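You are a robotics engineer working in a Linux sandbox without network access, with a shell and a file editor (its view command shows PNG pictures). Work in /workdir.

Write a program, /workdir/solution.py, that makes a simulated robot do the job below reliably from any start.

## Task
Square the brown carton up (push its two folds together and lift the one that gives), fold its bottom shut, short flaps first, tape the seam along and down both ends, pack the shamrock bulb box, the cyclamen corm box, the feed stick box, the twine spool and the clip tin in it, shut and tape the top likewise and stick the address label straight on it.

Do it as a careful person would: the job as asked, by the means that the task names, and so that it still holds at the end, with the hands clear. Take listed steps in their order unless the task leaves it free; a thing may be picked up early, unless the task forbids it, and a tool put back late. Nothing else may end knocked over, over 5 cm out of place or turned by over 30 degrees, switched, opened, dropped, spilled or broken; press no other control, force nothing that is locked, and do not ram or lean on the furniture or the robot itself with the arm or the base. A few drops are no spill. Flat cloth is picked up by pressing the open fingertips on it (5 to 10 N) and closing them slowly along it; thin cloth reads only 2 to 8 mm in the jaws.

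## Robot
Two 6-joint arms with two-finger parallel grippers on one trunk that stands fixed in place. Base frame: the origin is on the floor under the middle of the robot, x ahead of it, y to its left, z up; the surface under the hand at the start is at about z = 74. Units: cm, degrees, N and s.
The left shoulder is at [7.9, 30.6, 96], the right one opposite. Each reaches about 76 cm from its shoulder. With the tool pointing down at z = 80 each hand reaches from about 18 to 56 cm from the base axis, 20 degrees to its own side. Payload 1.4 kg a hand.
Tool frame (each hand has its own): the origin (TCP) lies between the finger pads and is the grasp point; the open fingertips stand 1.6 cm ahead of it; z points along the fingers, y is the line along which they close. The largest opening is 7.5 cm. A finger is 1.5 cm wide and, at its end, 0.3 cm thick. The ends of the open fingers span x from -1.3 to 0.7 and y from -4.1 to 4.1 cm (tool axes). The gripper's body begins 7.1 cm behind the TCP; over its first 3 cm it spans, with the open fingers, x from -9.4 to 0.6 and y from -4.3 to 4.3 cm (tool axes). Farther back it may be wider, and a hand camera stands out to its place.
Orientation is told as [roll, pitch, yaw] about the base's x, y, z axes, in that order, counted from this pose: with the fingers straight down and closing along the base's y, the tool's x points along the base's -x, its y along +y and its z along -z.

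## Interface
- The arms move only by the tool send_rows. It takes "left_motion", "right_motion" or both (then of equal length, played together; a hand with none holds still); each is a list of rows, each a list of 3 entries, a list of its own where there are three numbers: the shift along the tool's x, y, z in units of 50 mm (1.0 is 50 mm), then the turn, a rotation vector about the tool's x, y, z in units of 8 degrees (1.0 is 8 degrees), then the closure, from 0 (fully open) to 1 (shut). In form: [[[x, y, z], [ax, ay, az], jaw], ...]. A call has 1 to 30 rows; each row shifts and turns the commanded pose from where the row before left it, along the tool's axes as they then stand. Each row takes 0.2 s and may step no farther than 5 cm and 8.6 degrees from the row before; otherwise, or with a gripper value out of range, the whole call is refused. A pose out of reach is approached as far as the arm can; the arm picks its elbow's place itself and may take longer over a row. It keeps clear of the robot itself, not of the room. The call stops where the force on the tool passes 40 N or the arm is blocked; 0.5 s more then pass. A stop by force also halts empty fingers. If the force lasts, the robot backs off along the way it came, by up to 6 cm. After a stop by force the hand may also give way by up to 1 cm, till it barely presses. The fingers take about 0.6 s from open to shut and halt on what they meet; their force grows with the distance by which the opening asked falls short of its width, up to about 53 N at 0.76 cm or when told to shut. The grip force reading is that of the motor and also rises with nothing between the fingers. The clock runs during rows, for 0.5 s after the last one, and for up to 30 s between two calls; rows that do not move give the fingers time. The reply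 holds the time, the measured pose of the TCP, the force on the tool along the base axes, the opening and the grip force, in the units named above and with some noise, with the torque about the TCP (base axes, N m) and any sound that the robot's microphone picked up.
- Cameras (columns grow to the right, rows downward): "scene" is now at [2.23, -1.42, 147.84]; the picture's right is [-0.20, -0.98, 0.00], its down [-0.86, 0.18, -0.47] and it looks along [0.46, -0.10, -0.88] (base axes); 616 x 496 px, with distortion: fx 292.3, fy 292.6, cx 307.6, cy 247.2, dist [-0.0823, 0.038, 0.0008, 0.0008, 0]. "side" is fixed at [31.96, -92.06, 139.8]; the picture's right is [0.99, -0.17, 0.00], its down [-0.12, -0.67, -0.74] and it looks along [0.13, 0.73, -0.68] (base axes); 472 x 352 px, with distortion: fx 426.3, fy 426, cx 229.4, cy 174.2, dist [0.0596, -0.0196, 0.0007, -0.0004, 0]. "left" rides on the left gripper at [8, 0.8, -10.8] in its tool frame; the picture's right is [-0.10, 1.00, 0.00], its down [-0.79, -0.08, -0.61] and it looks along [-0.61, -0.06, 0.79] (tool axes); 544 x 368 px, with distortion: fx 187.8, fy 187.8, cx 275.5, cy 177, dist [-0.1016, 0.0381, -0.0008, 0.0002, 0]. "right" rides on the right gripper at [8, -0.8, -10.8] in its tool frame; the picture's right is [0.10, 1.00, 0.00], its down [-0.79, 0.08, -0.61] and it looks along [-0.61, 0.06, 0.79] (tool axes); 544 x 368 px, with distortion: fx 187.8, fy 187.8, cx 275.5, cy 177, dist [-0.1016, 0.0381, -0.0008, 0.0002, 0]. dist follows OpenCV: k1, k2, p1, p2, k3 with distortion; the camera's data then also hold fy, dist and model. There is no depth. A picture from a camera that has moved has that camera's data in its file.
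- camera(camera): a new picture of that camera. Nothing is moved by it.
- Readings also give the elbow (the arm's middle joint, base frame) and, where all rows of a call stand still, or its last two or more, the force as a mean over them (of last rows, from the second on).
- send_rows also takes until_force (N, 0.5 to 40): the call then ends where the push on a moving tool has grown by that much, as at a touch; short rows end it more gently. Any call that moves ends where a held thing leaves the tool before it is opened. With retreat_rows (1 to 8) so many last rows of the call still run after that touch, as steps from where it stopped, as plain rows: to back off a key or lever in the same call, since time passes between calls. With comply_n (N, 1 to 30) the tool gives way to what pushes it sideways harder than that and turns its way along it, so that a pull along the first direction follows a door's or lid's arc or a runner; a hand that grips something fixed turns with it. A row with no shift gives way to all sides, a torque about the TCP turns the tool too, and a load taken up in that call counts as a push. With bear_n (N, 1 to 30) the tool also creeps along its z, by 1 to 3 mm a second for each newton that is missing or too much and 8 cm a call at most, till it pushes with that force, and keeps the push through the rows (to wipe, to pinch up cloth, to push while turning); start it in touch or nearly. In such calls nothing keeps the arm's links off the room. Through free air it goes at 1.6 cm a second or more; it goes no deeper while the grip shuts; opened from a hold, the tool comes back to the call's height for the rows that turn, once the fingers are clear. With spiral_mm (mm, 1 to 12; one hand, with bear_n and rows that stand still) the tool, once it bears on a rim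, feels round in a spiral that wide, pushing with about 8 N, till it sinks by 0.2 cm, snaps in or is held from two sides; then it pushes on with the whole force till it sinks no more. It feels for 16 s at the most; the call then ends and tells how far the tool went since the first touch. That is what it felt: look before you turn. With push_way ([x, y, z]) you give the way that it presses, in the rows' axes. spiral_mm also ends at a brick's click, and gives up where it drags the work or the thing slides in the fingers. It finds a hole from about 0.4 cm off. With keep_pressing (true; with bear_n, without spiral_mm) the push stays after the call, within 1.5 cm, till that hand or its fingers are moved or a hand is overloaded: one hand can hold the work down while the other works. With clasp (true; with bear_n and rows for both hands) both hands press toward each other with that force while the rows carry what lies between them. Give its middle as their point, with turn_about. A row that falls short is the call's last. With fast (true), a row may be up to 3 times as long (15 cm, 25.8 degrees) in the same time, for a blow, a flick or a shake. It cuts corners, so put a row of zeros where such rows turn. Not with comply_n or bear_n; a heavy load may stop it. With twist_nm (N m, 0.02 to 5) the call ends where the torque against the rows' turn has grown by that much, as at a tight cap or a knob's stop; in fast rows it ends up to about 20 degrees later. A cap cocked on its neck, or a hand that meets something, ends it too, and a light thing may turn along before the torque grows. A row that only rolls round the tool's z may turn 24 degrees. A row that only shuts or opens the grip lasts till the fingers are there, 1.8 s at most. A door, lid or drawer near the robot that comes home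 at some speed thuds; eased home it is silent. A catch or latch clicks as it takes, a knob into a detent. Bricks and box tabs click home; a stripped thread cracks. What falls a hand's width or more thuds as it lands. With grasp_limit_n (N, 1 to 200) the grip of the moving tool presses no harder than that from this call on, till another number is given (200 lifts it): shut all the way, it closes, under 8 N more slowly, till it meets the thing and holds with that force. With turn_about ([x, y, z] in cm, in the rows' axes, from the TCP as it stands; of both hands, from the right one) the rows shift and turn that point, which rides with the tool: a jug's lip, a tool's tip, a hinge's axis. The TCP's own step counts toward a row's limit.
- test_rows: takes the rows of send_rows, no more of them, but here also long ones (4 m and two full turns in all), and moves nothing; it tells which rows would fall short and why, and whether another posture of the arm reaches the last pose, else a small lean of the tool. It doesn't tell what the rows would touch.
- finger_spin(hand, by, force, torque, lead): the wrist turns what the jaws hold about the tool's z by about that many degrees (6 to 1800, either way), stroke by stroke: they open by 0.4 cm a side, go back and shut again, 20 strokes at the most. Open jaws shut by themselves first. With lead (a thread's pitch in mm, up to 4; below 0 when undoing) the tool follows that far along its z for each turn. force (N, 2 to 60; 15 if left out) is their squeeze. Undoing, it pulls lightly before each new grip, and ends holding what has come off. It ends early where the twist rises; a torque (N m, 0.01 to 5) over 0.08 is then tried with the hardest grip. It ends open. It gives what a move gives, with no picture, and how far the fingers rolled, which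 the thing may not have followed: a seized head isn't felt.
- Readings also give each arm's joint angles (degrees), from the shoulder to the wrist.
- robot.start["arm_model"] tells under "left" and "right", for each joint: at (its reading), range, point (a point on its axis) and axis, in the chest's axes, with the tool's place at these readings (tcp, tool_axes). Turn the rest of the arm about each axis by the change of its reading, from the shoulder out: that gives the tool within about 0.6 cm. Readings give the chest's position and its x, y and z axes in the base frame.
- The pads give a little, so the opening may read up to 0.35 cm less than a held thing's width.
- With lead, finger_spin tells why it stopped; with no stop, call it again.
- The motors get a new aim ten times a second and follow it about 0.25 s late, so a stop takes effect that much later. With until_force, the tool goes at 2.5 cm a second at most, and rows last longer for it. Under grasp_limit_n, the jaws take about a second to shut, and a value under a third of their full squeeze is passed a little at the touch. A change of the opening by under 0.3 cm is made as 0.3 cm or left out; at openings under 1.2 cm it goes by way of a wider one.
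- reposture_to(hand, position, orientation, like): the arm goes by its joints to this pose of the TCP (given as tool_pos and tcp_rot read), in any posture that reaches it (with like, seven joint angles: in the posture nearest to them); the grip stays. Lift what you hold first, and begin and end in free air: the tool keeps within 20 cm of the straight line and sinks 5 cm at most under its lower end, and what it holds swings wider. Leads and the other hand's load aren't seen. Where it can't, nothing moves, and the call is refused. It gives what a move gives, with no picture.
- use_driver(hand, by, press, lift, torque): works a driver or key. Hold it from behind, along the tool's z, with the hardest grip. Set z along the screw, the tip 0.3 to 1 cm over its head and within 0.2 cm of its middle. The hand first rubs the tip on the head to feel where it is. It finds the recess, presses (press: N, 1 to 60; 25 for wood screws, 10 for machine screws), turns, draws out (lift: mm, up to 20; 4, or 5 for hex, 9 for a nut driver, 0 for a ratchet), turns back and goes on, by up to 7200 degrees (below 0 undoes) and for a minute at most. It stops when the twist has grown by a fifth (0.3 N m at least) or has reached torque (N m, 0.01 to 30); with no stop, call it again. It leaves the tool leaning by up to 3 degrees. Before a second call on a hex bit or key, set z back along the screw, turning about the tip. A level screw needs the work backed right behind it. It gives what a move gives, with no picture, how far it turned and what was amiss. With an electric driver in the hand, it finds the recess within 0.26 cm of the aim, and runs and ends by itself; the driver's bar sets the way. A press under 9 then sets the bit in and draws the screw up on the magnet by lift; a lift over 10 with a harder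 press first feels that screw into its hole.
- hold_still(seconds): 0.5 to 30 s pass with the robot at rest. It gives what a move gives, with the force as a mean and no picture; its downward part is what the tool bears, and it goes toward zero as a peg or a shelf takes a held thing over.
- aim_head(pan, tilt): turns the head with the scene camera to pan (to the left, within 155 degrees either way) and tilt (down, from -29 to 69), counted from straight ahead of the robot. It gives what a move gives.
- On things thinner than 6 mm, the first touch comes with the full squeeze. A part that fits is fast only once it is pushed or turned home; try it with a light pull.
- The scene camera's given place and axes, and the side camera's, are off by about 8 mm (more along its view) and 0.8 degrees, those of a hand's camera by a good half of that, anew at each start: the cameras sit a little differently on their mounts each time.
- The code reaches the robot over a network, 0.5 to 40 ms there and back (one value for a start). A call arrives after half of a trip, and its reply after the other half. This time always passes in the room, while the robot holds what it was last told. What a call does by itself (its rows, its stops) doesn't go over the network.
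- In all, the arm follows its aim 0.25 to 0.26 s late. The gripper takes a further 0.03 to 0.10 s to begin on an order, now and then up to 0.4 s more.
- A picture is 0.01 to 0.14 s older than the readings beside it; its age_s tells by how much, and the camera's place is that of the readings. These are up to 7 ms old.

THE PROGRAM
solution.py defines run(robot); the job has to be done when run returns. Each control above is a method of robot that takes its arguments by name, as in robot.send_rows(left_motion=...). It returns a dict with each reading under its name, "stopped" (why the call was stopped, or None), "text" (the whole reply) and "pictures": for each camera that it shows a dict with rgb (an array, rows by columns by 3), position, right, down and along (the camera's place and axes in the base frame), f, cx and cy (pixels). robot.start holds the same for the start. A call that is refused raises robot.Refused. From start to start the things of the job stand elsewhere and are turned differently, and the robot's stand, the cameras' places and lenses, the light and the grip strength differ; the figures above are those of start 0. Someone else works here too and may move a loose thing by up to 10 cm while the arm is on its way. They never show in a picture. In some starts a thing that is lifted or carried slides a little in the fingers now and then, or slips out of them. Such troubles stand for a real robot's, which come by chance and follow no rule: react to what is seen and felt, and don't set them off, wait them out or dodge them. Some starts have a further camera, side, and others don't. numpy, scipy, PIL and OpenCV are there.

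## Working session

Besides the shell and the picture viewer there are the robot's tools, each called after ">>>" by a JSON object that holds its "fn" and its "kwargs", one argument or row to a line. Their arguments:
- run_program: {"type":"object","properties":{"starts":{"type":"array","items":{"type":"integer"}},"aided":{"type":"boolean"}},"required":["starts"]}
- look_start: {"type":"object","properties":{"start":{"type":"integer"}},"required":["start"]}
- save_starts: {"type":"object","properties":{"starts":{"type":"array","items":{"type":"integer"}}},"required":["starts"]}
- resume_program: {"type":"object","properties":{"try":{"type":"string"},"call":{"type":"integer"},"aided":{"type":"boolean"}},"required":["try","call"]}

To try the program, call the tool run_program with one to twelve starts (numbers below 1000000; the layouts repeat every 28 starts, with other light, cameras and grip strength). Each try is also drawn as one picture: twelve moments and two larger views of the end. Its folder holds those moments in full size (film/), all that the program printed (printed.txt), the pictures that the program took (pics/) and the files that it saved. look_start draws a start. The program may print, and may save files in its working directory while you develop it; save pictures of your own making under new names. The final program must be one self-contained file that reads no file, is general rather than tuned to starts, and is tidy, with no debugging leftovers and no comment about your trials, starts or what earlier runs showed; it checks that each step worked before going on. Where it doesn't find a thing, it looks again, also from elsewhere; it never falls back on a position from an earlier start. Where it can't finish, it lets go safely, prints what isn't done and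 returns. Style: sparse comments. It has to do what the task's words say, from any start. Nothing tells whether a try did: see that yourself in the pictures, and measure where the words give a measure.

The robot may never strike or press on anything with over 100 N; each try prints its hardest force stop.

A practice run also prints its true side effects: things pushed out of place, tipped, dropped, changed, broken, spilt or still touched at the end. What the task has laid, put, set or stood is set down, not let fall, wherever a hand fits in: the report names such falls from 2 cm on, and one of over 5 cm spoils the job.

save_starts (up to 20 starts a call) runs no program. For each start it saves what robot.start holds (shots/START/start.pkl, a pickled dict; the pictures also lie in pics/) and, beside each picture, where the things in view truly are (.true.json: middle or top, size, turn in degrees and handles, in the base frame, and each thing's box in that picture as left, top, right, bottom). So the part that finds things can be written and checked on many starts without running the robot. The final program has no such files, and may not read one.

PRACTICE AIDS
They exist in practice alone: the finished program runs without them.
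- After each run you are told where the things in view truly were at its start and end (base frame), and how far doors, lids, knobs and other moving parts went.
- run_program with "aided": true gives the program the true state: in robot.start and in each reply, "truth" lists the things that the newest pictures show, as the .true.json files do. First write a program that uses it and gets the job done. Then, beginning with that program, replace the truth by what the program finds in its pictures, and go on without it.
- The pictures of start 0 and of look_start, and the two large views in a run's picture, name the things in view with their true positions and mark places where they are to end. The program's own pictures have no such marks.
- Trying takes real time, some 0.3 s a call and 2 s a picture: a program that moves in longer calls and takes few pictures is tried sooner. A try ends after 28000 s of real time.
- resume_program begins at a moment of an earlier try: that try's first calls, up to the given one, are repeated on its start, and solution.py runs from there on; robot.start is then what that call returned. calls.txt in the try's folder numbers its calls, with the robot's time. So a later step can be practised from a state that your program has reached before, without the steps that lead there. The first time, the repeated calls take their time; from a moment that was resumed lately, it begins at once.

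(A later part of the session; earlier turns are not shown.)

```bash
cd /workdir; cat src/g_eyes.py src/h_square.py
```

```text
ASIDE = {"left": (vec(20, 54, 102), rpy(0, -15, 55)), "right": (vec(17, -58, 101), rpy(0, -15, -65))}
REST = {"left": (vec(26, 46, 102), rpy(0, -20, 25)), "right": (vec(24, -52, 103), rpy(0, -20, -40))}
SWEEP = {"left": [(-10, 40, 60, 65, 35, -80), (20, 20, 130, -45, -70, -75), (30, 35, 90, 75, -50, -65),
                  (30, 20, 90, 75, -45, 80), (-5, 30, 90, 65, 40, 65), (-15, 30, 110, -35, 65, 65)],
         "right": [(-25, 20, 95, 75, 40, -85), (30, 0, 125, 55, -65, -105), (30, 35, 90, 75, -50, -65),
                   (25, 0, 130, 65, -65, 40), (15, -25, 120, 45, 40, 65), (-25, 5, 125, 65, 45, 100)]}


def gun_boxes(place):
    middle, axes = lying_gun(place)
    parts = {"roll": ((3.9, 1), 0, (10.5, 6.2, 5.8)), "roll across": ((3.9, 1), 90, (10.5, 6.2, 5.8)),
             "nose": ((10.5, -3.4), -20, (10, 5, 5.8)), "handle": ((-8.4, -1.65), 0, (14, 3, 3.4))}
    return {"gun " + key: Box(middle + axes @ vec(*at, 0), turn(Z, place[2] + yaw), size) for key, (at, yaw, size) in parts.items()}


class Eyes:
    """What is known of the things, and the looks that keep it true."""

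    def __init__(self, robot):
        self.rig = Rig(robot)
        self.room = Room(self.rig)
        self.carton = self.gun = self.grip = self.feeder = self.table = None
        self.items, self.packed = {}, {}

    def go(self, hand, p, R, jaw=None, wanted=2.5, **more):
        self.room.travel(hand, p, R, jaw, wanted, extra=self.carton.panels() if self.carton else (), **more)

    def rest(self, *hands, poses=REST):
        for hand in hands:
            if np.linalg.norm(self.rig.goal[hand][0] - poses[hand][0]) > 2:
                self.go(hand, *poses[hand], wanted=3)

    def survey(self):
        """Finds all things, and the arms' errors from many views of the table and the flat carton."""
        rig, room = self.rig, self.room
        room.boxes = {"low": Box((70, 0, 70), np.eye(3), (106, 200, 28)), "far": Box((80, -20, 90), np.eye(3), (46, 120, 26))}
        rig.head(-15, 52)
        for _ in range(3):
            self.rest(*HANDS, poses=ASIDE)
            cams = [rig.look("scene")]
            flat = find_flat(cams[0])
            if flat is None:
                rig.head(-15 + room.rng.uniform(-15, 15), 56)
                continue
            self.table, flat = calibrate(rig, cams, find_table(cams[0]), flat, (8, 4, 3))
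            middle = vec(*flat[:2], 0) + heading(flat[2]) * 8.5
            for hand in HANDS:
                for q in SWEEP[hand]:
                    self.go(hand, *chain(hand, q + np.eye(6)[0] * bearing(middle - shoulder(hand)))[2:], wanted=3)
                    rig.wait(0.5)
                    cams.append(rig.look(hand))
                self.rest(hand, poses=ASIDE)
            cams.append(rig.look("scene"))
            after, _, seen = refine(cams[-1:], flat_carton, flat, ("card",), (2, 2, 5))
            if seen > 0.5 and (np.abs(after - flat) < (0.4, 0.4, 1)).all():
                break
        else:
            raise Failed("the flat carton was not found lying still")
        self.table, flat = calibrate(rig, cams, self.table, flat, (30, 20, 10, 5, 3))
        self.carton = lying_carton(flat, heading(flat[2]), 2)
        poster = poster_box(find_poster(cams[-1], self.table))
        room.boxes = {"table": table_box(*self.table, 8), "poster": Box(poster.middle + poster.axes[:, 0], poster.axes, poster.half * 2 + (3, 2, 2))}
        front, left = self.table
        self.seek("label", self.see_feeder, vec(front + 30, left - 30, 0), 25, cams[-1])
        self.seek("tape gun", self.see_gun, vec(front + 25, left - 95, 0), 25, cams[-1])
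        for name in ITEMS:
            self.seek(name, partial(self.see_item, name), vec(front + 30, left - 25, 0), 36, cams[-1])

    def seek(self, name, see, near, reach, cam=None):
        """Looks from the head, then with the arms out of the view, then through a hand's camera."""
        rig = self.rig
        if see(cam or rig.look("scene"), near, reach):
            return
        self.rest(*HANDS, poses=ASIDE)
        if see(rig.look("scene"), near, max(reach, 25)):
            return
        hand = HANDS[int(near[1] < -15)]
        for swing in (0, 25, -25):
            way = bearing(near - shoulder(hand)) + swing
            self.go(hand, shoulder(hand) + heading(way) * 34 + Z * 9, rpy(0, -35, way))
            if see(rig.look(hand), near, max(reach, 25)):
                return
        raise Failed(f"the {name} was not found")

    def hidden(self, cam, *but):
        """The pixels that show something other than the open table: known large things and the arms."""
        solids = [b.corners() for key, b in self.room.boxes.items() if not key.startswith(("table", "item", "feeder label", *but))]
        mask = covered(cam, solids + [b.corners() for b in self.carton.panels()], 2)
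        mask |= ~covered(cam, [Box(vec(*self.table, TABLE) + (35, -60, 2.5), np.eye(3), (74, 124, 5)).corners()])
        return mask | arms_in_view(self.rig, cam)

    def see_feeder(self, cam, near, reach):
        place = find_feeder(cam, near, reach, self.hidden(cam, "feeder"))
        if place is not None:
            self.feeder = place
            self.room.boxes.update(feeder_boxes(place, 7.5))
        return place is not None

    def see_gun(self, cam, near, reach):
        place = find_gun(cam, near, reach, self.hidden(cam, "gun"))
        if place is not None:
            self.gun = place
            self.room.boxes.update(gun_boxes(place))
        return place is not None

    def see_item(self, name, cam, near, reach):
        item = find_item(cam, name, near, reach, self.hidden(cam))
        if item:
            self.note(item)
        return item is not None

    def note(self, item):
        self.items[item.name] = item
        self.room.boxes["item " + item.name] = item.box()

    def see_carton(self, guess=None, shear=0.0, reach=4.0, free=()):
        """Measures the carton where it is expected; failing that, farther round and with the free hands out of the view."""
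        guess = guess or self.carton
        self.carton = guess
        for attempt, (far, turns) in enumerate(((reach, 14), (13, 35), (20, 60))):
            if attempt == 2:
                self.rest(*free)
            carton, _, seen = track([self.rig.look("scene")], guess, far, turns, shear=shear)
            if seen > 0.3:
                self.carton = carton
                return carton
        raise Failed("the carton does not stand as it should")


def pressed(poses, jaw, forces, point=TIP):
    forces = np.broadcast_to(forces, (len(poses), 3))
    return [(p, R, jaw, (force, point)) for (p, R), force in zip(poses, forces)]


def spun(z, x, angles=(0, -50, 50, -100, 100)):
    return [aim(z, turn(z, a) @ x) for a in angles]


def moved(a, b):
    return np.linalg.norm(a.middle - b.middle) + 0.2 * np.linalg.norm(rotvec(a.axes.T @ b.axes))


# The tube's angle, the share of its shift, the push along the right wall and across it, and the right hand's lean.
SQUARING = [(2.4, 0, 17, 0, 10), (9, 0, 17, 2, 10), (15, 0, 15, 3.5, 10), (26, 0, 12, 3.5, 10), (36, 0, 9, 3, 10),
            (47, 0.1, 8, 3, 7), (60, 0.5, 7, 3, 0), (75, 1, 8, 3, -10), (90, 1, 10, 3, -23),
            (105, 1, 10, 2.5, -35), (120, 1, 7, 2.5, -42), (138, 1, 4, 2.5, -46)]
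SHIFT = 8


class Squarer(Eyes):
    def must(self, paths, **options):
        if not self.rig.follow(paths, **options):
            raise Failed(f"a move was cut short: {self.rig.last['stopped'] or 'out of reach'}")

    def squaring_paths(self, flat, **more):
        """Both hands' first poses and paths, the tube's states, and how hard the hands are put to it."""
        room = self.room
        ex, ey = flat.axes[:, 0], flat.axes[:, 2]
        foot = flat.wall(0)[0] * vec(1, 1, 0) + Z * TABLE
        line = foot - ey * 3

        def way(angle):
            return ex * cos(angle) + Z * sin(angle)

        states = [lying_carton(foot + ex * SHIFT * s[1], ex, s[0]) for s in SQUARING]
        scenes = [c.panels() for c in states]
        tips = [line + ex * (12.1 + SHIFT * s) + way(a) * 17.2 + Z * 0.6 for a, s, *_ in SQUARING]
        axes = [aim(-way(90 - s[4]) + ey * 0.15, -ey) for s in SQUARING]
        flank = vec(0, -0.8 * np.sign(axes[0][:, 1] @ ex), 0.4)
        right = room.stroke("right", [tips[0] + ex * 1.5] + tips, [axes[:1] + axes], scenes[:1] + scenes, point=flank, stiff=(6, 0.7, 6), other=(), **more)
        cost, starts = 5 * room.cost, {"right": right.pop(0)}
        right = pressed(right, 1, [way(a + 90) * across - way(a) * along for a, _, along, across, _ in SQUARING], flank)
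        tips = [line + ex * (SHIFT * s - 12.6) + Z * (0.6 * (a > 40) + 0.1) for a, s, *_ in SQUARING[:9]]
        leans = [(turn(Z, a) @ ex, sign) for a, sign in ((0, 1), (0, -1), (25, -1), (50, -1), (65, -1))]
        choices = [aim(d * sin(33) - Z * cos(33), cross(Z, d) * sign) for d, sign in leans]
        left = room.stroke("left", [tips[0] - ex * 1.3] + tips[:3], choices, scenes[:1] + scenes, stiff=(20, 20, 20), wanted=1.5, other=(), **more)
        cost, starts["left"] = max(cost, room.cost), left.pop(0)
        left += room.stroke("left", tips[3:], [left[-1][1]], scenes[3:], after=left[-1][1], other=(), **more)
        left = pressed(left, 1, [(ex * cos(a) - Z * 0.35) * n if a < 40 else ex * 6 for a, _, n, *_ in SQUARING[:9]])
        return starts, left, right, states, max(cost, room.cost / 1.5)

    def opening_place(self):
        """The flat carton as it lies or, if the hands lack room there, slid to the nearest place where they have it."""
        flat = self.carton
        best = (self.squaring_paths(flat, skip=("item",))[-1], flat)
        if best[0] < 4:
            return flat
        foot, way = flat.wall(0)[0], bearing(flat.axes[:, 0])
        fixed = [box for key, box in self.room.boxes.items() if not key.startswith(("table", "item"))]
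        shifts = product((0, -4, -8, -12), (0, -4, 4), (0, -90 - way, -80 - way))
        for dx, dy, yaw in sorted(shifts, key=lambda d: np.hypot(*d[:2]) + 0.3 * abs(d[2]))[1:]:
            half, there = (lying_carton(foot + vec(dx, dy, 0) * s, heading(way + yaw * s), 2) for s in (0.5, 1))
            points = np.vstack([edge_points(box.corners()[[0, 2, 6, 4]], True, 2) for box in half.panels() + there.panels()])
            if foot[0] + dx > self.table[0] + 7 and points[:, 0].min() > 19 and min(box.distance(points).min() for box in fixed) > 1.2:
                best = min(best, (self.squaring_paths(there, skip=("item",))[-1], there), key=lambda option: option[0])
                if best[0] < 2:
                    break
        return best[1]

    def slide(self, there):
        """Drags the flat carton under the right hand's open fingertips."""
        flat = self.carton
        tips = [c.wall(0)[0] + c.axes[:, 0] * 10.5 + Z * 1.1 for c in (flat, there)]
        choices = [[aim(c.axes[:, 2] * sin(lean) - Z * cos(lean), -c.axes[:, 2]) for c in (flat, there)] for lean in (15, 30)]
        start, end = self.room.stroke("right", tips, choices, opening=7.5, stiff=(20, 0.5, 20), skip=("table",), other=())
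        self.rest("left")
        self.go("right", start[0] + Z * 5, start[1], 0)
        if moved(flat, self.see_carton(free=HANDS)) < 2:
            pull = -Z * 11 + unit(end[0] - start[0]) * 4
            self.must({"right": [start, (*start, 0, (-Z * 11, TIP)), (*start, 0, (pull, TIP)), end, (), (*end, 0, NO_PUSH)]}, step=0.8, spin=2.5)
            self.must({"right": [(end[0] + Z * 6,)]})
            self.see_carton(there, reach=8, free=HANDS)

    def square(self):
        """Pushes the folds together, lifts the right one and folds the tube well past square, so that it stays open."""
        flat = self.carton
        ex = flat.axes[:, 0]
        starts, left, right, states, _ = self.squaring_paths(flat)
        for hand, (p, R) in starts.items():
            self.go(hand, p + Z * 8, R, 1)
        if moved(flat, self.see_carton(free=HANDS)) > 0.8 or not self.open_tube(starts, left, right, states):
            return False
        self.must({"left": left[5:], "right": right[5:9]}, step=0.7)
        p, R = left[-1][:2]
        self.must({"left": [(p - ex * 2 + Z, R, 1, NO_PUSH), (p - ex * 3 + Z * 4,)]})
        self.carton = states[8]
        self.rest("left")
        self.must({"right": right[9:]}, step=0.6)
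        self.rig.wait(2)
        p, R = right[8][:2]
        self.must({"right": right[10:7:-1] + [(p, R, 1, NO_PUSH)]}, step=0.8)
        away = ex * cos(30) + Z * sin(30)
        self.must({"right": [(p + away * 5,), (p + away * 9 + Z * 3,)]}, step=0.6)
        self.see_carton(states[8].but(shear=88.0), 15, free=HANDS)
        return True

    def open_tube(self, starts, left, right, states):
        ex, flank = states[0].axes[:, 0], right[0][3][1]
        self.must({h: [(p + Z,), (p, R, 1, (-Z * (3 if h == "left" else 1), TIP))] for h, (p, R) in starts.items()}, step=1.5)
        self.must({"left": [(*left[0][:3], (ex * 5 - Z * 4, TIP))], "right": [(*right[0][:3], (-ex * 3 - Z, flank))]}, step=0.3)
        self.must({"left": [(None, None, None, (ex * n - Z * 6, TIP)) for n in (7, 9, 12, 15, 17)],
                   "right": [(None, None, None, (-ex * n, flank)) for n in (6, 9, 12, 15, 17)]})
        self.must({"left": left[1:5], "right": right[1:5]}, step=0.6)
        self.see_carton(states[4], 10)
        return True

    def clasp_plan(self, carton, place, way, roll, spot, lift=2.0):
        """Two left fingertips and the shut right ones on the end walls, at the same spot of each; first and last, short of them."""
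        room, carton = self.room, carton.but(shear=90.0).on_table()
        yaw = wrap(way - bearing(carton.axes[:, 0]))
        states = [carton] * 2
        for s in np.linspace(0, 1, 7):
            axes = turn(Z, yaw * s) @ carton.axes @ turn(X, roll * s)
            states.append(carton.but(middle=carton.middle + (vec(*place, 0) - carton.middle) * s, axes=axes).on_table(lift))
        states += [states[-1].on_table(-0.2), states[-1].on_table()]
        scenes = [c.panels() for c in states]
        outs = np.r_[3.5, np.zeros(len(states) - 2), 3.5] + (LONG + CARD) / 2
        tips = {h: [c.middle + c.axes @ vec(side * out, *spot) for c, out in zip(states, outs)] for h, side in zip(HANDS, (-1, 1))}
        sides = [(k, sign) for k in (2, 1) for sign in (1, -1) if max(sign * c.axes[2, k] for c in states) < 0.3 and (k == 2 or abs(spot[1]) < 1.6)]
        choices = [[aim(c.axes[:, 0], c.axes[:, k] * sign) @ turn(Y, 20) for c in states] for k, sign in sides]
        left = room.stroke("left", tips["left"], choices, scenes, opening=5.6, stiff=(30, 0.4, 30), play=30, other=())
        cost, ex = room.cost, carton.axes[:, 0]
        right = room.stroke("right", tips["right"], spun(cross(Z, ex) * 0.7 - ex - Z * 0.5, -Z), scenes, stiff=(0.6, 0.6, 0.3), other=())
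        return states, {"left": left, "right": right}, cost + room.cost

    def carry(self, *plan):
        """Takes the carton between both hands, rolls it about its seam and sets it down at a place, with the seam a given way."""
        for _ in range(3):
            states, poses, _ = self.clasp_plan(self.carton, *plan)
            squeeze = np.array([c.axes[:, 0] for c in states[1:-1]]) * 8
            paths = {"left": pressed(poses["left"][1:-1], 0.25, squeeze), "right": pressed(poses["right"][1:-1], 1, -squeeze)}
            for h in HANDS:
                self.go(h, *poses[h][0], paths[h][0][2])
            if moved(self.carton, self.see_carton(free=HANDS)) < 1:
                break
        self.must({h: [paths[h][0][:3]] for h in HANDS}, step=0.7)
        self.must({h: [(None, None, None, (paths[h][0][3][0] * k / 5, TIP)) for k in range(1, 6)] for h in HANDS})
        self.must({h: paths[h][1:-1] for h in HANDS}, step=1.0, spin=4)
        self.must({h: paths[h][-1:] for h in HANDS}, step=0.5)
        self.must({h: [(None, None, None, (paths[h][-1][3][0] * k / 4, TIP)) for k in (3, 2, 1, 0)] for h in HANDS})
        self.must({h: poses[h][-1:] for h in HANDS}, step=0.8)
        self.see_carton(states[-1], free=HANDS)
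```

```bash
cd /workdir; cat src/i_fold.py src/j_tape.py src/l_label.py src/m_job.py
```

```text
HEEL = vec(-5, 0, -1.85)


class Folder(Squarer):
    def flap_stroke(self, hand, carton, i, angles, choices, force, radius=6.7, shift=0.0, **more):
        tips, scenes, forces = [], [], []
        for a in angles:
            hinge, _, way, out = carton.flap(carton.upper, i, a)
            tips.append(hinge + way * radius + out * 0.4 + carton.axes[:, 0] * shift)
            scenes.append(carton.folded({i: a}).panels())
            forces.append(-out * force)
        poses = self.room.stroke(hand, tips, choices, scenes, **more)
        return pressed(poses, 1, forces)

    def approach(self, hand, pose, offset, wanted=2.5):
        self.go(hand, pose[0] + offset, pose[1], pose[2], wanted)

    def fold_short(self, peak):
        carton, angles = self.carton, np.linspace(0, peak, 10)
        paths = {}
        for hand, i in zip(HANDS, (3, 1)):
            out = carton.wall(i)[2]
            ways = [out * cos(a) - carton.frame()[1] * sin(a) for a in (0, 25, 45)]
            choices = [[aim(-way * sin(lean) - Z * cos(lean), way) for lean in np.interp(angles, (0, 135), (55, 12))] for way in ways]
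            paths[hand] = self.flap_stroke(hand, carton, i, angles, choices, 3.0, other=())
            self.approach(hand, paths[hand][0], out * 3)
        self.must(paths, step=0.8)
        self.must({h: [p[:3] + (NO_PUSH,) for p in path[:1:-1]] for h, path in paths.items()}, step=1.2)
        self.see_carton(carton.folded({1: peak * 0.55, 3: peak * 0.55}), free=HANDS)

    def pinch_poses(self, carton, i, angles, **more):
        """The left hand on the left edge of a long flap, rolling with it."""
        ex = carton.frame()[0]
        flaps = [carton.flap(carton.upper, i, a) for a in angles]
        tips = [hinge + way * 7 - ex * 10.8 for hinge, _, way, _ in flaps]
        choices = [[aim(ex * cos(dip) - way * sin(dip), -way) for _, _, way, _ in flaps] for dip in (10, 25, 0)]
        scenes = [carton.panels(without=[(carton.upper, i)])] * len(angles)
        poses = self.room.stroke("left", tips, choices, scenes, point=np.zeros(3), opening=0.4, stiff=(40, 4, 40), **more)
        return pressed(poses, 1, -Z * 2)

    def take_flap(self, pose):
        p, R = pose[:2]
        self.approach("left", (p, R, 0.4), -R[:, 2] * 6, 2)
        self.must({"left": [(p,)]}, step=1)
        self.must({"left": [(p, R, 1)]})

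    def leave_flap(self, path):
        p, R = path[3][:2]
        self.must({"left": [q[:3] + (NO_PUSH,) for q in path[:2:-1]]}, step=1, spin=5)
        self.must({"left": [(p, R, 0.6)]})
        self.must({"left": [(p - R[:, 2] * 6,)]}, step=1)

    def fold_long(self):
        carton = self.carton
        ex, ey, top = carton.frame()
        near, far = carton.sides()
        flat = carton.folded({1: 90, 3: 90})
        R = aim(-ex * sin(37) - Z * cos(37), Z)
        bar = (top + ey * 2.2 - Z * 0.8 - R @ HEEL, R, 1, (-Z * 4, HEEL))
        above = self.room.ease("right", top + ey * 2.5 + Z * 10 + ex * 4, R, HEEL, other=(), extra=flat.panels())[:2] + (1, NO_PUSH)
        angles = (0, 14, 28, 42, 55, 66, 76)
        path = self.pinch_poses(flat, near, angles, other=())
        self.take_flap(path[0])
        self.approach("right", above, 0, 2)
        self.must({"right": [(bar[0] + Z * 4, R), bar]}, step=0.8)
        self.must({"left": path[:4]}, step=0.7, spin=4)
        self.must({"right": [(bar[0] + Z, R, 1, NO_PUSH), (bar[0] + Z * 4,), above, (above[0] + ex * 8 - ey * 4,)]}, step=1.2)
        self.must({"left": path[4:]}, step=0.7, spin=4)
        self.leave_flap(path)
        carton = self.see_carton(carton.folded({near: 41}))
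        path = self.pinch_poses(carton, far, angles)
        self.take_flap(path[0])
        self.must({"left": path}, step=0.7, spin=4)
        self.leave_flap(path)
        self.see_carton(carton.folded({far: 41}), free=HANDS)

    def hold_shut(self):
        """The right hand presses the far flap flat, then the open left hand takes the near one along and holds both."""
        carton = self.carton
        ex, ey, _ = carton.frame()
        near, far = carton.sides()
        angles = (18, 35, 50, 65, 80, 92)
        right = self.flap_stroke("right", carton, far, angles, spun(-ex * 0.7 - Z, -ey), 4, 6.3, 3, stiff=(0.6, 0.6, 0.4), other=())
        self.approach("right", right[0], ey + Z, 2)
        self.must({"right": [right[0][:3]] + right[1:]}, step=0.6)
        self.carton = carton = carton.folded({far: 90})
        flaps = [carton.flap(carton.upper, near, a) for a in angles]
        tips = [hinge + way * r + out * 0.4 + ey * 3.9 - ex * 8 for (hinge, _, way, out), r in zip(flaps, np.linspace(6, 4.6, 6))]
        scenes = [carton.folded({near: a}).panels() for a in angles]
        choices = [aim(ex * sin(a) - Z * cos(a), -Z) for a in (40, 25)] + [aim(ex * sin(45) - Z * cos(45), Z)]
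        poses = self.room.stroke("left", tips, choices, scenes, opening=7.5, stiff=(20, 0.5, 20))
        left = pressed(poses, 0, [-f[3] * n for f, n in zip(flaps, (0, 3, 4, 5, 7, 12))])
        self.approach("left", left[0], Z * 3.5, 1.5)
        self.must({"left": left + [()]}, step=0.6)
        p = right[-1][0]
        self.must({"right": [(p, None, 1, NO_PUSH), (p + Z * 5 + ex * 2,)]}, step=1.2)
        self.see_carton(carton.folded({0: 90, 1: 90, 2: 90, 3: 90}), free=("right",))


SOFT_GRIP, FULL_GRIP = 12, 200
ROLLER, ROLLER_RADIUS, GUN_WEIGHT = vec(14.15, -5.05, 0), 1.2, 4.2
GUN_POINTS = np.array([(3.9 + 5.25 * cos(a), 1 + 5.25 * sin(a), z) for z in (-2.9, 2.9) for a in range(0, 360, 30)]
                      + [p for z in (-2.9, 2.9) for p in ((15.3, -5, z), (14.15, -6.2, z), (13.2, -2.4, z), (-15.3, -1.65, z / 2))])
CARRY_GRIP = (vec(-6.4, -1.65, 0.1), rpy(0, -45, 0))
WORK_GRIP = (vec(-6.4, -1.65, -0.3), turn(Y, -15) @ rpy(0, 0, 180))


def gripping(gun, grip):
    return gun[0] + gun[1] @ grip[0], gun[1] @ grip[1]


def gun_at(roller, way, tilt):
    """The gun upright on its roller, rolling along a level way; a negative tilt leans the handle ahead."""
    axes = aim(cross(Z, way), way * sin(tilt) - Z * cos(tilt))
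    return roller - axes @ ROLLER, axes


class Taper(Folder):
    def take_gun(self, grip):
        rig, room = self.rig, self.room
        for _ in range(4):
            before = self.gun
            p, R = gripping(lying_gun(before), grip)
            self.go("right", p + Z * 8 - R[:, 2] * 2, R, 0.25)
            self.seek("tape gun", self.see_gun, before, 12, rig.look("right"))
            p, R = gripping(lying_gun(self.gun), grip)
            if np.linalg.norm(rig.goal["right"][0] - p - Z * 8 + R[:, 2] * 2) > 2.5:
                continue
            self.must({"right": [(p + Z * 5 - R[:, 2], R), (p,)]}, step=1.5)
            self.must({"right": [(p, R, 1)]}, grasp_limit_n=FULL_GRIP)
            if 1.6 < rig.opening("right") < 3:
                break
            self.must({"right": [(p, R, 0.25), (p + Z * 8,)]}, step=2)
        else:
            raise Failed("the tape gun was not gripped")
        room.forget("gun")
        room.held["right"] = (GUN_POINTS - grip[0]) @ grip[1]
        rig.arms["right"].loads["gun"] = (-Z * GUN_WEIGHT, (vec(1, -0.5, 0) - grip[0]) @ grip[1])
        self.grip = grip
        self.must({"right": [(p + Z * 5,)]}, step=1)

    def lay_gun(self, place):
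        rig, room = self.rig, self.room
        p, R = gripping(lying_gun(place), self.grip)
        self.go("right", p + Z * 4, R)
        self.must({"right": [(p,)]}, step=1)
        del rig.arms["right"].loads["gun"]
        self.must({"right": [(p,), ()]})
        self.must({"right": [(p, R, 0.25)]})
        self.grip, self.gun, room.held["right"] = None, place, np.zeros((0, 3))
        room.boxes.update(gun_boxes(place))
        self.must({"right": [(p + Z * 8 - R[:, 2] * 2,)]}, step=2)
        self.see_gun(rig.look("right"), place, 4)

    def parking_place(self, zones):
        """A place beside the work where the right hand can take the gun both ways."""
        arm, table, options = self.rig.arms["right"], self.room.boxes["table"], []
        for x, y, yaw in product(range(39, 52, 2), range(-68, -40, 2), range(-130, -99, 6)):
            place = vec(*(vec(x, y, 0) - turn(Z, yaw) @ WORK_GRIP[0])[:2], yaw)
            middle, axes = gun = lying_gun(place)
            points = GUN_POINTS @ axes.T + middle
            clear = min(zone.distance(points).min() for zone in zones)
            inside = -max(table.distance(vec(*(middle + axes @ vec(*foot, 0))[:2], TABLE - 4)) for foot in ((3.9, 4), (3.9, -2), (8, 0)))
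            if clear > 4 and inside > 1:
                poses = [gripping(gun, grip) for grip in (CARRY_GRIP, WORK_GRIP)]
                spare = min(arm.reach(p + Z * up, R) for p, R in poses for up in (0, 7))
                options.append((min(spare, 16) + min(clear, 14) + 2 * min(inside, 3), *place))
        if not options:
            raise Failed("no place was found to lay the tape gun")
        return np.array(max(options)[1:])

    def gun_path(self, steps):
        """steps: the roller's place along the seam and above it, the gun's tilt, and the push along the seam and up."""
        ex, _, top = self.carton.frame()
        point = (ROLLER - self.grip[0]) @ self.grip[1]
        return [(*gripping(gun_at(top + ex * s + Z * z, -ex, tilt), self.grip), 1, (ex * along + Z * up, point)) for s, z, tilt, along, up in steps]

    def hold_aside(self, gun_path):
        """Pins the carton by its far flap, clear of the gun's way."""
        ex, ey, top = self.carton.frame()
        tip = top - ex * 8.5 + ey * 6.5
        choices = [R for a in (-30, -50) for R in spun(turn(Z, a) @ ex * sin(52) - Z * cos(52), -Z, (-55, 0, 55))]
        p, R = self.room.stroke("left", [tip], choices, [self.carton.panels()], stiff=(0.6, 0.6, 0.3), wanted=3, other=gun_path)[0]
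        self.approach("left", (p, R, 1), Z * 4, 2)
        self.must({"left": [(p,), (p, R, 1, (-Z * 6, TIP)), (p, R, 1, (-Z * 13, TIP))]}, step=0.8)

    def tape(self):
        """Rolls the gun up the right wall, along the seam and down the left wall, where it cuts."""
        rig = self.rig
        ex = self.carton.frame()[0]

        def roll(steps, brace=None):
            paths = {"right": self.gun_path(steps)}
            if brace is not None:
                paths["left"] = [(None, None, None, (ex * brace - Z * 13, TIP))]
            self.must(paths, step=0.6, spin=3)

        def let_go():
            self.must({"left": [(None, None, None, NO_PUSH), (rig.goal["left"][0] + Z * 4 - ex * 1.5,)]}, step=1)

        self.go("right", *self.gun_path([(17, -5, 12, 0, 0)])[0][:2], wanted=2)
        roll([(13.6, -5, 12, 0, 0)], 0)
        roll([(13.5, -5, 12, -6, 0), (13.5, -1.5, 12, -6, 2)], 5)
        roll([(13.5, 0, 12, -3, 2), (13.4, 2.5, 10, 0, 1), (10, 2.5, 6, 0, 0), (10, 1.3, 6, 0, 0)], 1)
        roll([(10, 1.3, 6, 0, -6), (1, 1.3, 0, -1, -6)], 1)
        let_go()
        over = [(-6, 1.3, -15, 0, -6), (-10.5, 1.3, -35, 0, -6), (-12.2, 1.3, -45, 0, -4), (-13.5, 1.6, -50, 0, 0),
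                (-14.8, 0.5, -54, 0, 0), (-14.8, -1.8, -55, 0, 0), (-13.5, -1.8, -55, 0, 0)]
        down = [(-13.5, -1.8, -55, 6, 0), (-13.5, -6.2, -55, 6, -1)]
        self.hold_aside(self.gun_path(over[:2] + over[4:5] + down[1:]))
        roll(over)
        roll(down, -4)
        roll([(-13.5, -6.2, -42, 5, 0), (-14, -6.2, -28, 4, 0)], -3)
        roll([(-14.2, -6.2, -28, 0, 0), (-18, -5, -28, 0, 0), (-19, 4, -28, 0, 0)], 0)
        let_go()


class Labeller(Packer):
    def take_label(self):
        """Pinches the label's free end and draws it off the feeder."""
        way = heading(self.feeder[2])
        tip = vec(*self.feeder[:2], TABLE + 7.5) - way * (LABEL[0] / 2 - 1.8)
        choices = [aim(way * cos(13) - Z * sin(13), cross(Z, way))]
        tips = [tip - way * 5, tip, tip - way * 10 + Z * 1.5]
        poses = self.room.stroke("left", tips, choices, [self.carton.panels()] * 3, opening=3.4, stiff=(1.5, 1.5, 20), skip=("feeder",), other=())
        self.go("left", *poses[0], 0.55, 2)
        self.must({"left": [poses[1], ()]}, step=1)
        self.must({"left": [(None, None, 1)]}, grasp_limit_n=FULL_GRIP)
        self.must({"left": [poses[2]]}, step=0.6)
        self.must({"left": [(poses[2][0] + Z * 13,)]}, step=1)
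        self.room.held["left"] = np.array([(x, y, z) for x in (-3.8, 3.8) for z in (2, 7, 11) for y in (-z / 3, z / 3)])
        del self.room.boxes["feeder label"]

    def stick_label(self):
        """Sets the label's far end on the near flap, rolls it down and wipes it."""
        room = self.room
        ex, ey, top = self.carton.frame()
        line = top - ey * 4.2
        R = aim(ex * cos(25) - Z * sin(25), ey)
        arc = [(-2, 9), (-2, 5.6)] + [(5.7 - 9.5 * cos(a), 9.5 * sin(a) + 0.2) for a in (28, 20, 12, 6, 2)]
        path = [(line + ex * s + Z * z - R @ TIP, R) for s, z in arc]
        self.go("left", *path[0])
        self.must({"left": path[1:]}, step=0.5)
        room.held["left"] = np.zeros((0, 3))
        choices = [aim(-ex * sin(a) - Z * cos(a), Z * side) for a in (35, 20) for side in (1, -1)]
        poses = room.stroke("right", [line + ex * s for s in (3, 5.3, 0, -5.3)], choices, [self.carton.panels()] * 4, opening=3.5, stiff=(20, 0.5, 20), other=())
        right = pressed(poses, jaw_for(3.5), -Z * 7)
        self.approach("right", right[0], Z * 4 + ex * 2, 1.5)
        self.must({"right": [right[0][:3], right[0], ()]}, step=0.8)
        p = path[-1][0]
        self.must({"left": [(p, R, 0.9)]})
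        self.must({"left": [(p - ex * 4,), (p - ex * 7 + Z * 3,)]}, step=0.5)
        R = aim(ex * cos(40) - Z * sin(40), ey)
        p = top - ex * 10 + ey * 4.5 - R @ TIP
        self.must({"left": [(p + Z * 3, R, 1), (p,), (p, R, 1, (-Z * 12, TIP))]}, step=1)
        self.must({"right": right[1:]}, step=0.4)
        self.must({"right": [right[-1][:3] + (NO_PUSH,), (right[-1][0] + Z * 5 + ex * 5,)], "left": [(p, R, 1, NO_PUSH), (p + Z * 4 - ex * 3,)]}, step=1)


FOLD_WAY, TAPE_WAY = -80, -56


def zone(spot, way, s, t, length, width):
    axes = turn(Z, way)
    return Box(vec(*spot[:2], TABLE) + axes @ vec(s, t, 0), axes, (length, width, 60))


def work_zones(spot):
    return [zone(spot, FOLD_WAY, 0, 0, 24.7, 27.6), zone(spot, TAPE_WAY, 0, 0, 24.7, 18)]


class Job(Labeller):
    def prepare(self):
        self.survey()
        boxes = self.room.boxes
        points = np.vstack([edge_points(boxes[key].corners()[[0, 2, 6, 4]], True) for key in ("feeder", "feeder label")])

        def beside_feeder(x, first, zones):
            return next(vec(x, y) for y in np.arange(first, -90, -1) if min(z.distance(points).min() for z in zones((x, y))) > 4)

        self.spot = beside_feeder(max(43.5, self.table[0] + 11), -17, work_zones)
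        self.pack_spot = beside_feeder(max(41, self.table[0] + 7), self.spot[1], lambda at: [zone(at, -90, -18, 0, 13, 8)])
        self.parking = self.parking_place(work_zones(self.spot) + work_zones(self.pack_spot) + [boxes["poster"]])

    def needed_room(self, flat):
        """Where the carton and the left hand come down to the items' height."""
        foot, way = flat.wall(0)[0], bearing(flat.axes[:, 0])
        return [zone(foot, way, -12, -3, 14, 11), zone(foot, way, 8.5, 0, 40, 26), zone(self.pack_spot, FOLD_WAY, -21, -2.7, 18, 5),
                *work_zones(self.spot), *work_zones(self.pack_spot)]

    def open_up(self):
        for _ in range(9):
            flat = self.opening_place()
            self.clear(self.needed_room(flat))
            if flat is not self.carton:
                self.slide(flat)
            elif self.square():
                break
        else:
            raise Failed("the carton does not open")
        self.carry(self.spot, FOLD_WAY, -90, (-2.5, -1.5))

    def fold_bottom(self):
        self.fold_short(130)
        self.fold_long()

    def fetch_gun(self):
        self.carry(self.spot, TAPE_WAY, 0, (0, 0))
        self.rest("left")
        self.take_gun(CARRY_GRIP)
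        self.home = self.gun
        self.lay_gun(self.parking)

    def tape_seam(self):
        self.hold_shut()
        self.take_gun(WORK_GRIP)
        self.tape()
        self.lay_gun(self.parking)
        self.see_carton(free=HANDS)

    def turn_over(self):
        for way, height in ((TAPE_WAY - 6, 0), (FOLD_WAY, 2.3)):
            upward = np.sign((self.carton.axes @ turn(X, 90))[2, 1])
            self.carry(self.pack_spot, way, 90, (2.7 * upward, height))

    def fold_top(self):
        self.fold_short(126)
        self.fold_long()
        self.carry((44, self.spot[1]), TAPE_WAY, 0, (0, 0.3), 0)

    def return_gun(self):
        self.rest("left")
        self.take_gun(CARRY_GRIP)
        self.lay_gun(self.home)
        self.rest("right")

    def label(self):
        self.take_label()
        self.stick_label()
        self.rest(*HANDS)

    def steps(self):
        return [("finding the things", self.prepare), ("squaring the carton", self.open_up),
                ("folding the bottom", self.fold_bottom), ("fetching the tape gun", self.fetch_gun), ("taping the bottom", self.tape_seam),
                ("turning the carton over", self.turn_over), ("packing", self.pack), ("folding the top", self.fold_top),
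                ("taping the top", self.tape_seam), ("putting the tape gun back", self.return_gun), ("sticking the label on", self.label)]
```

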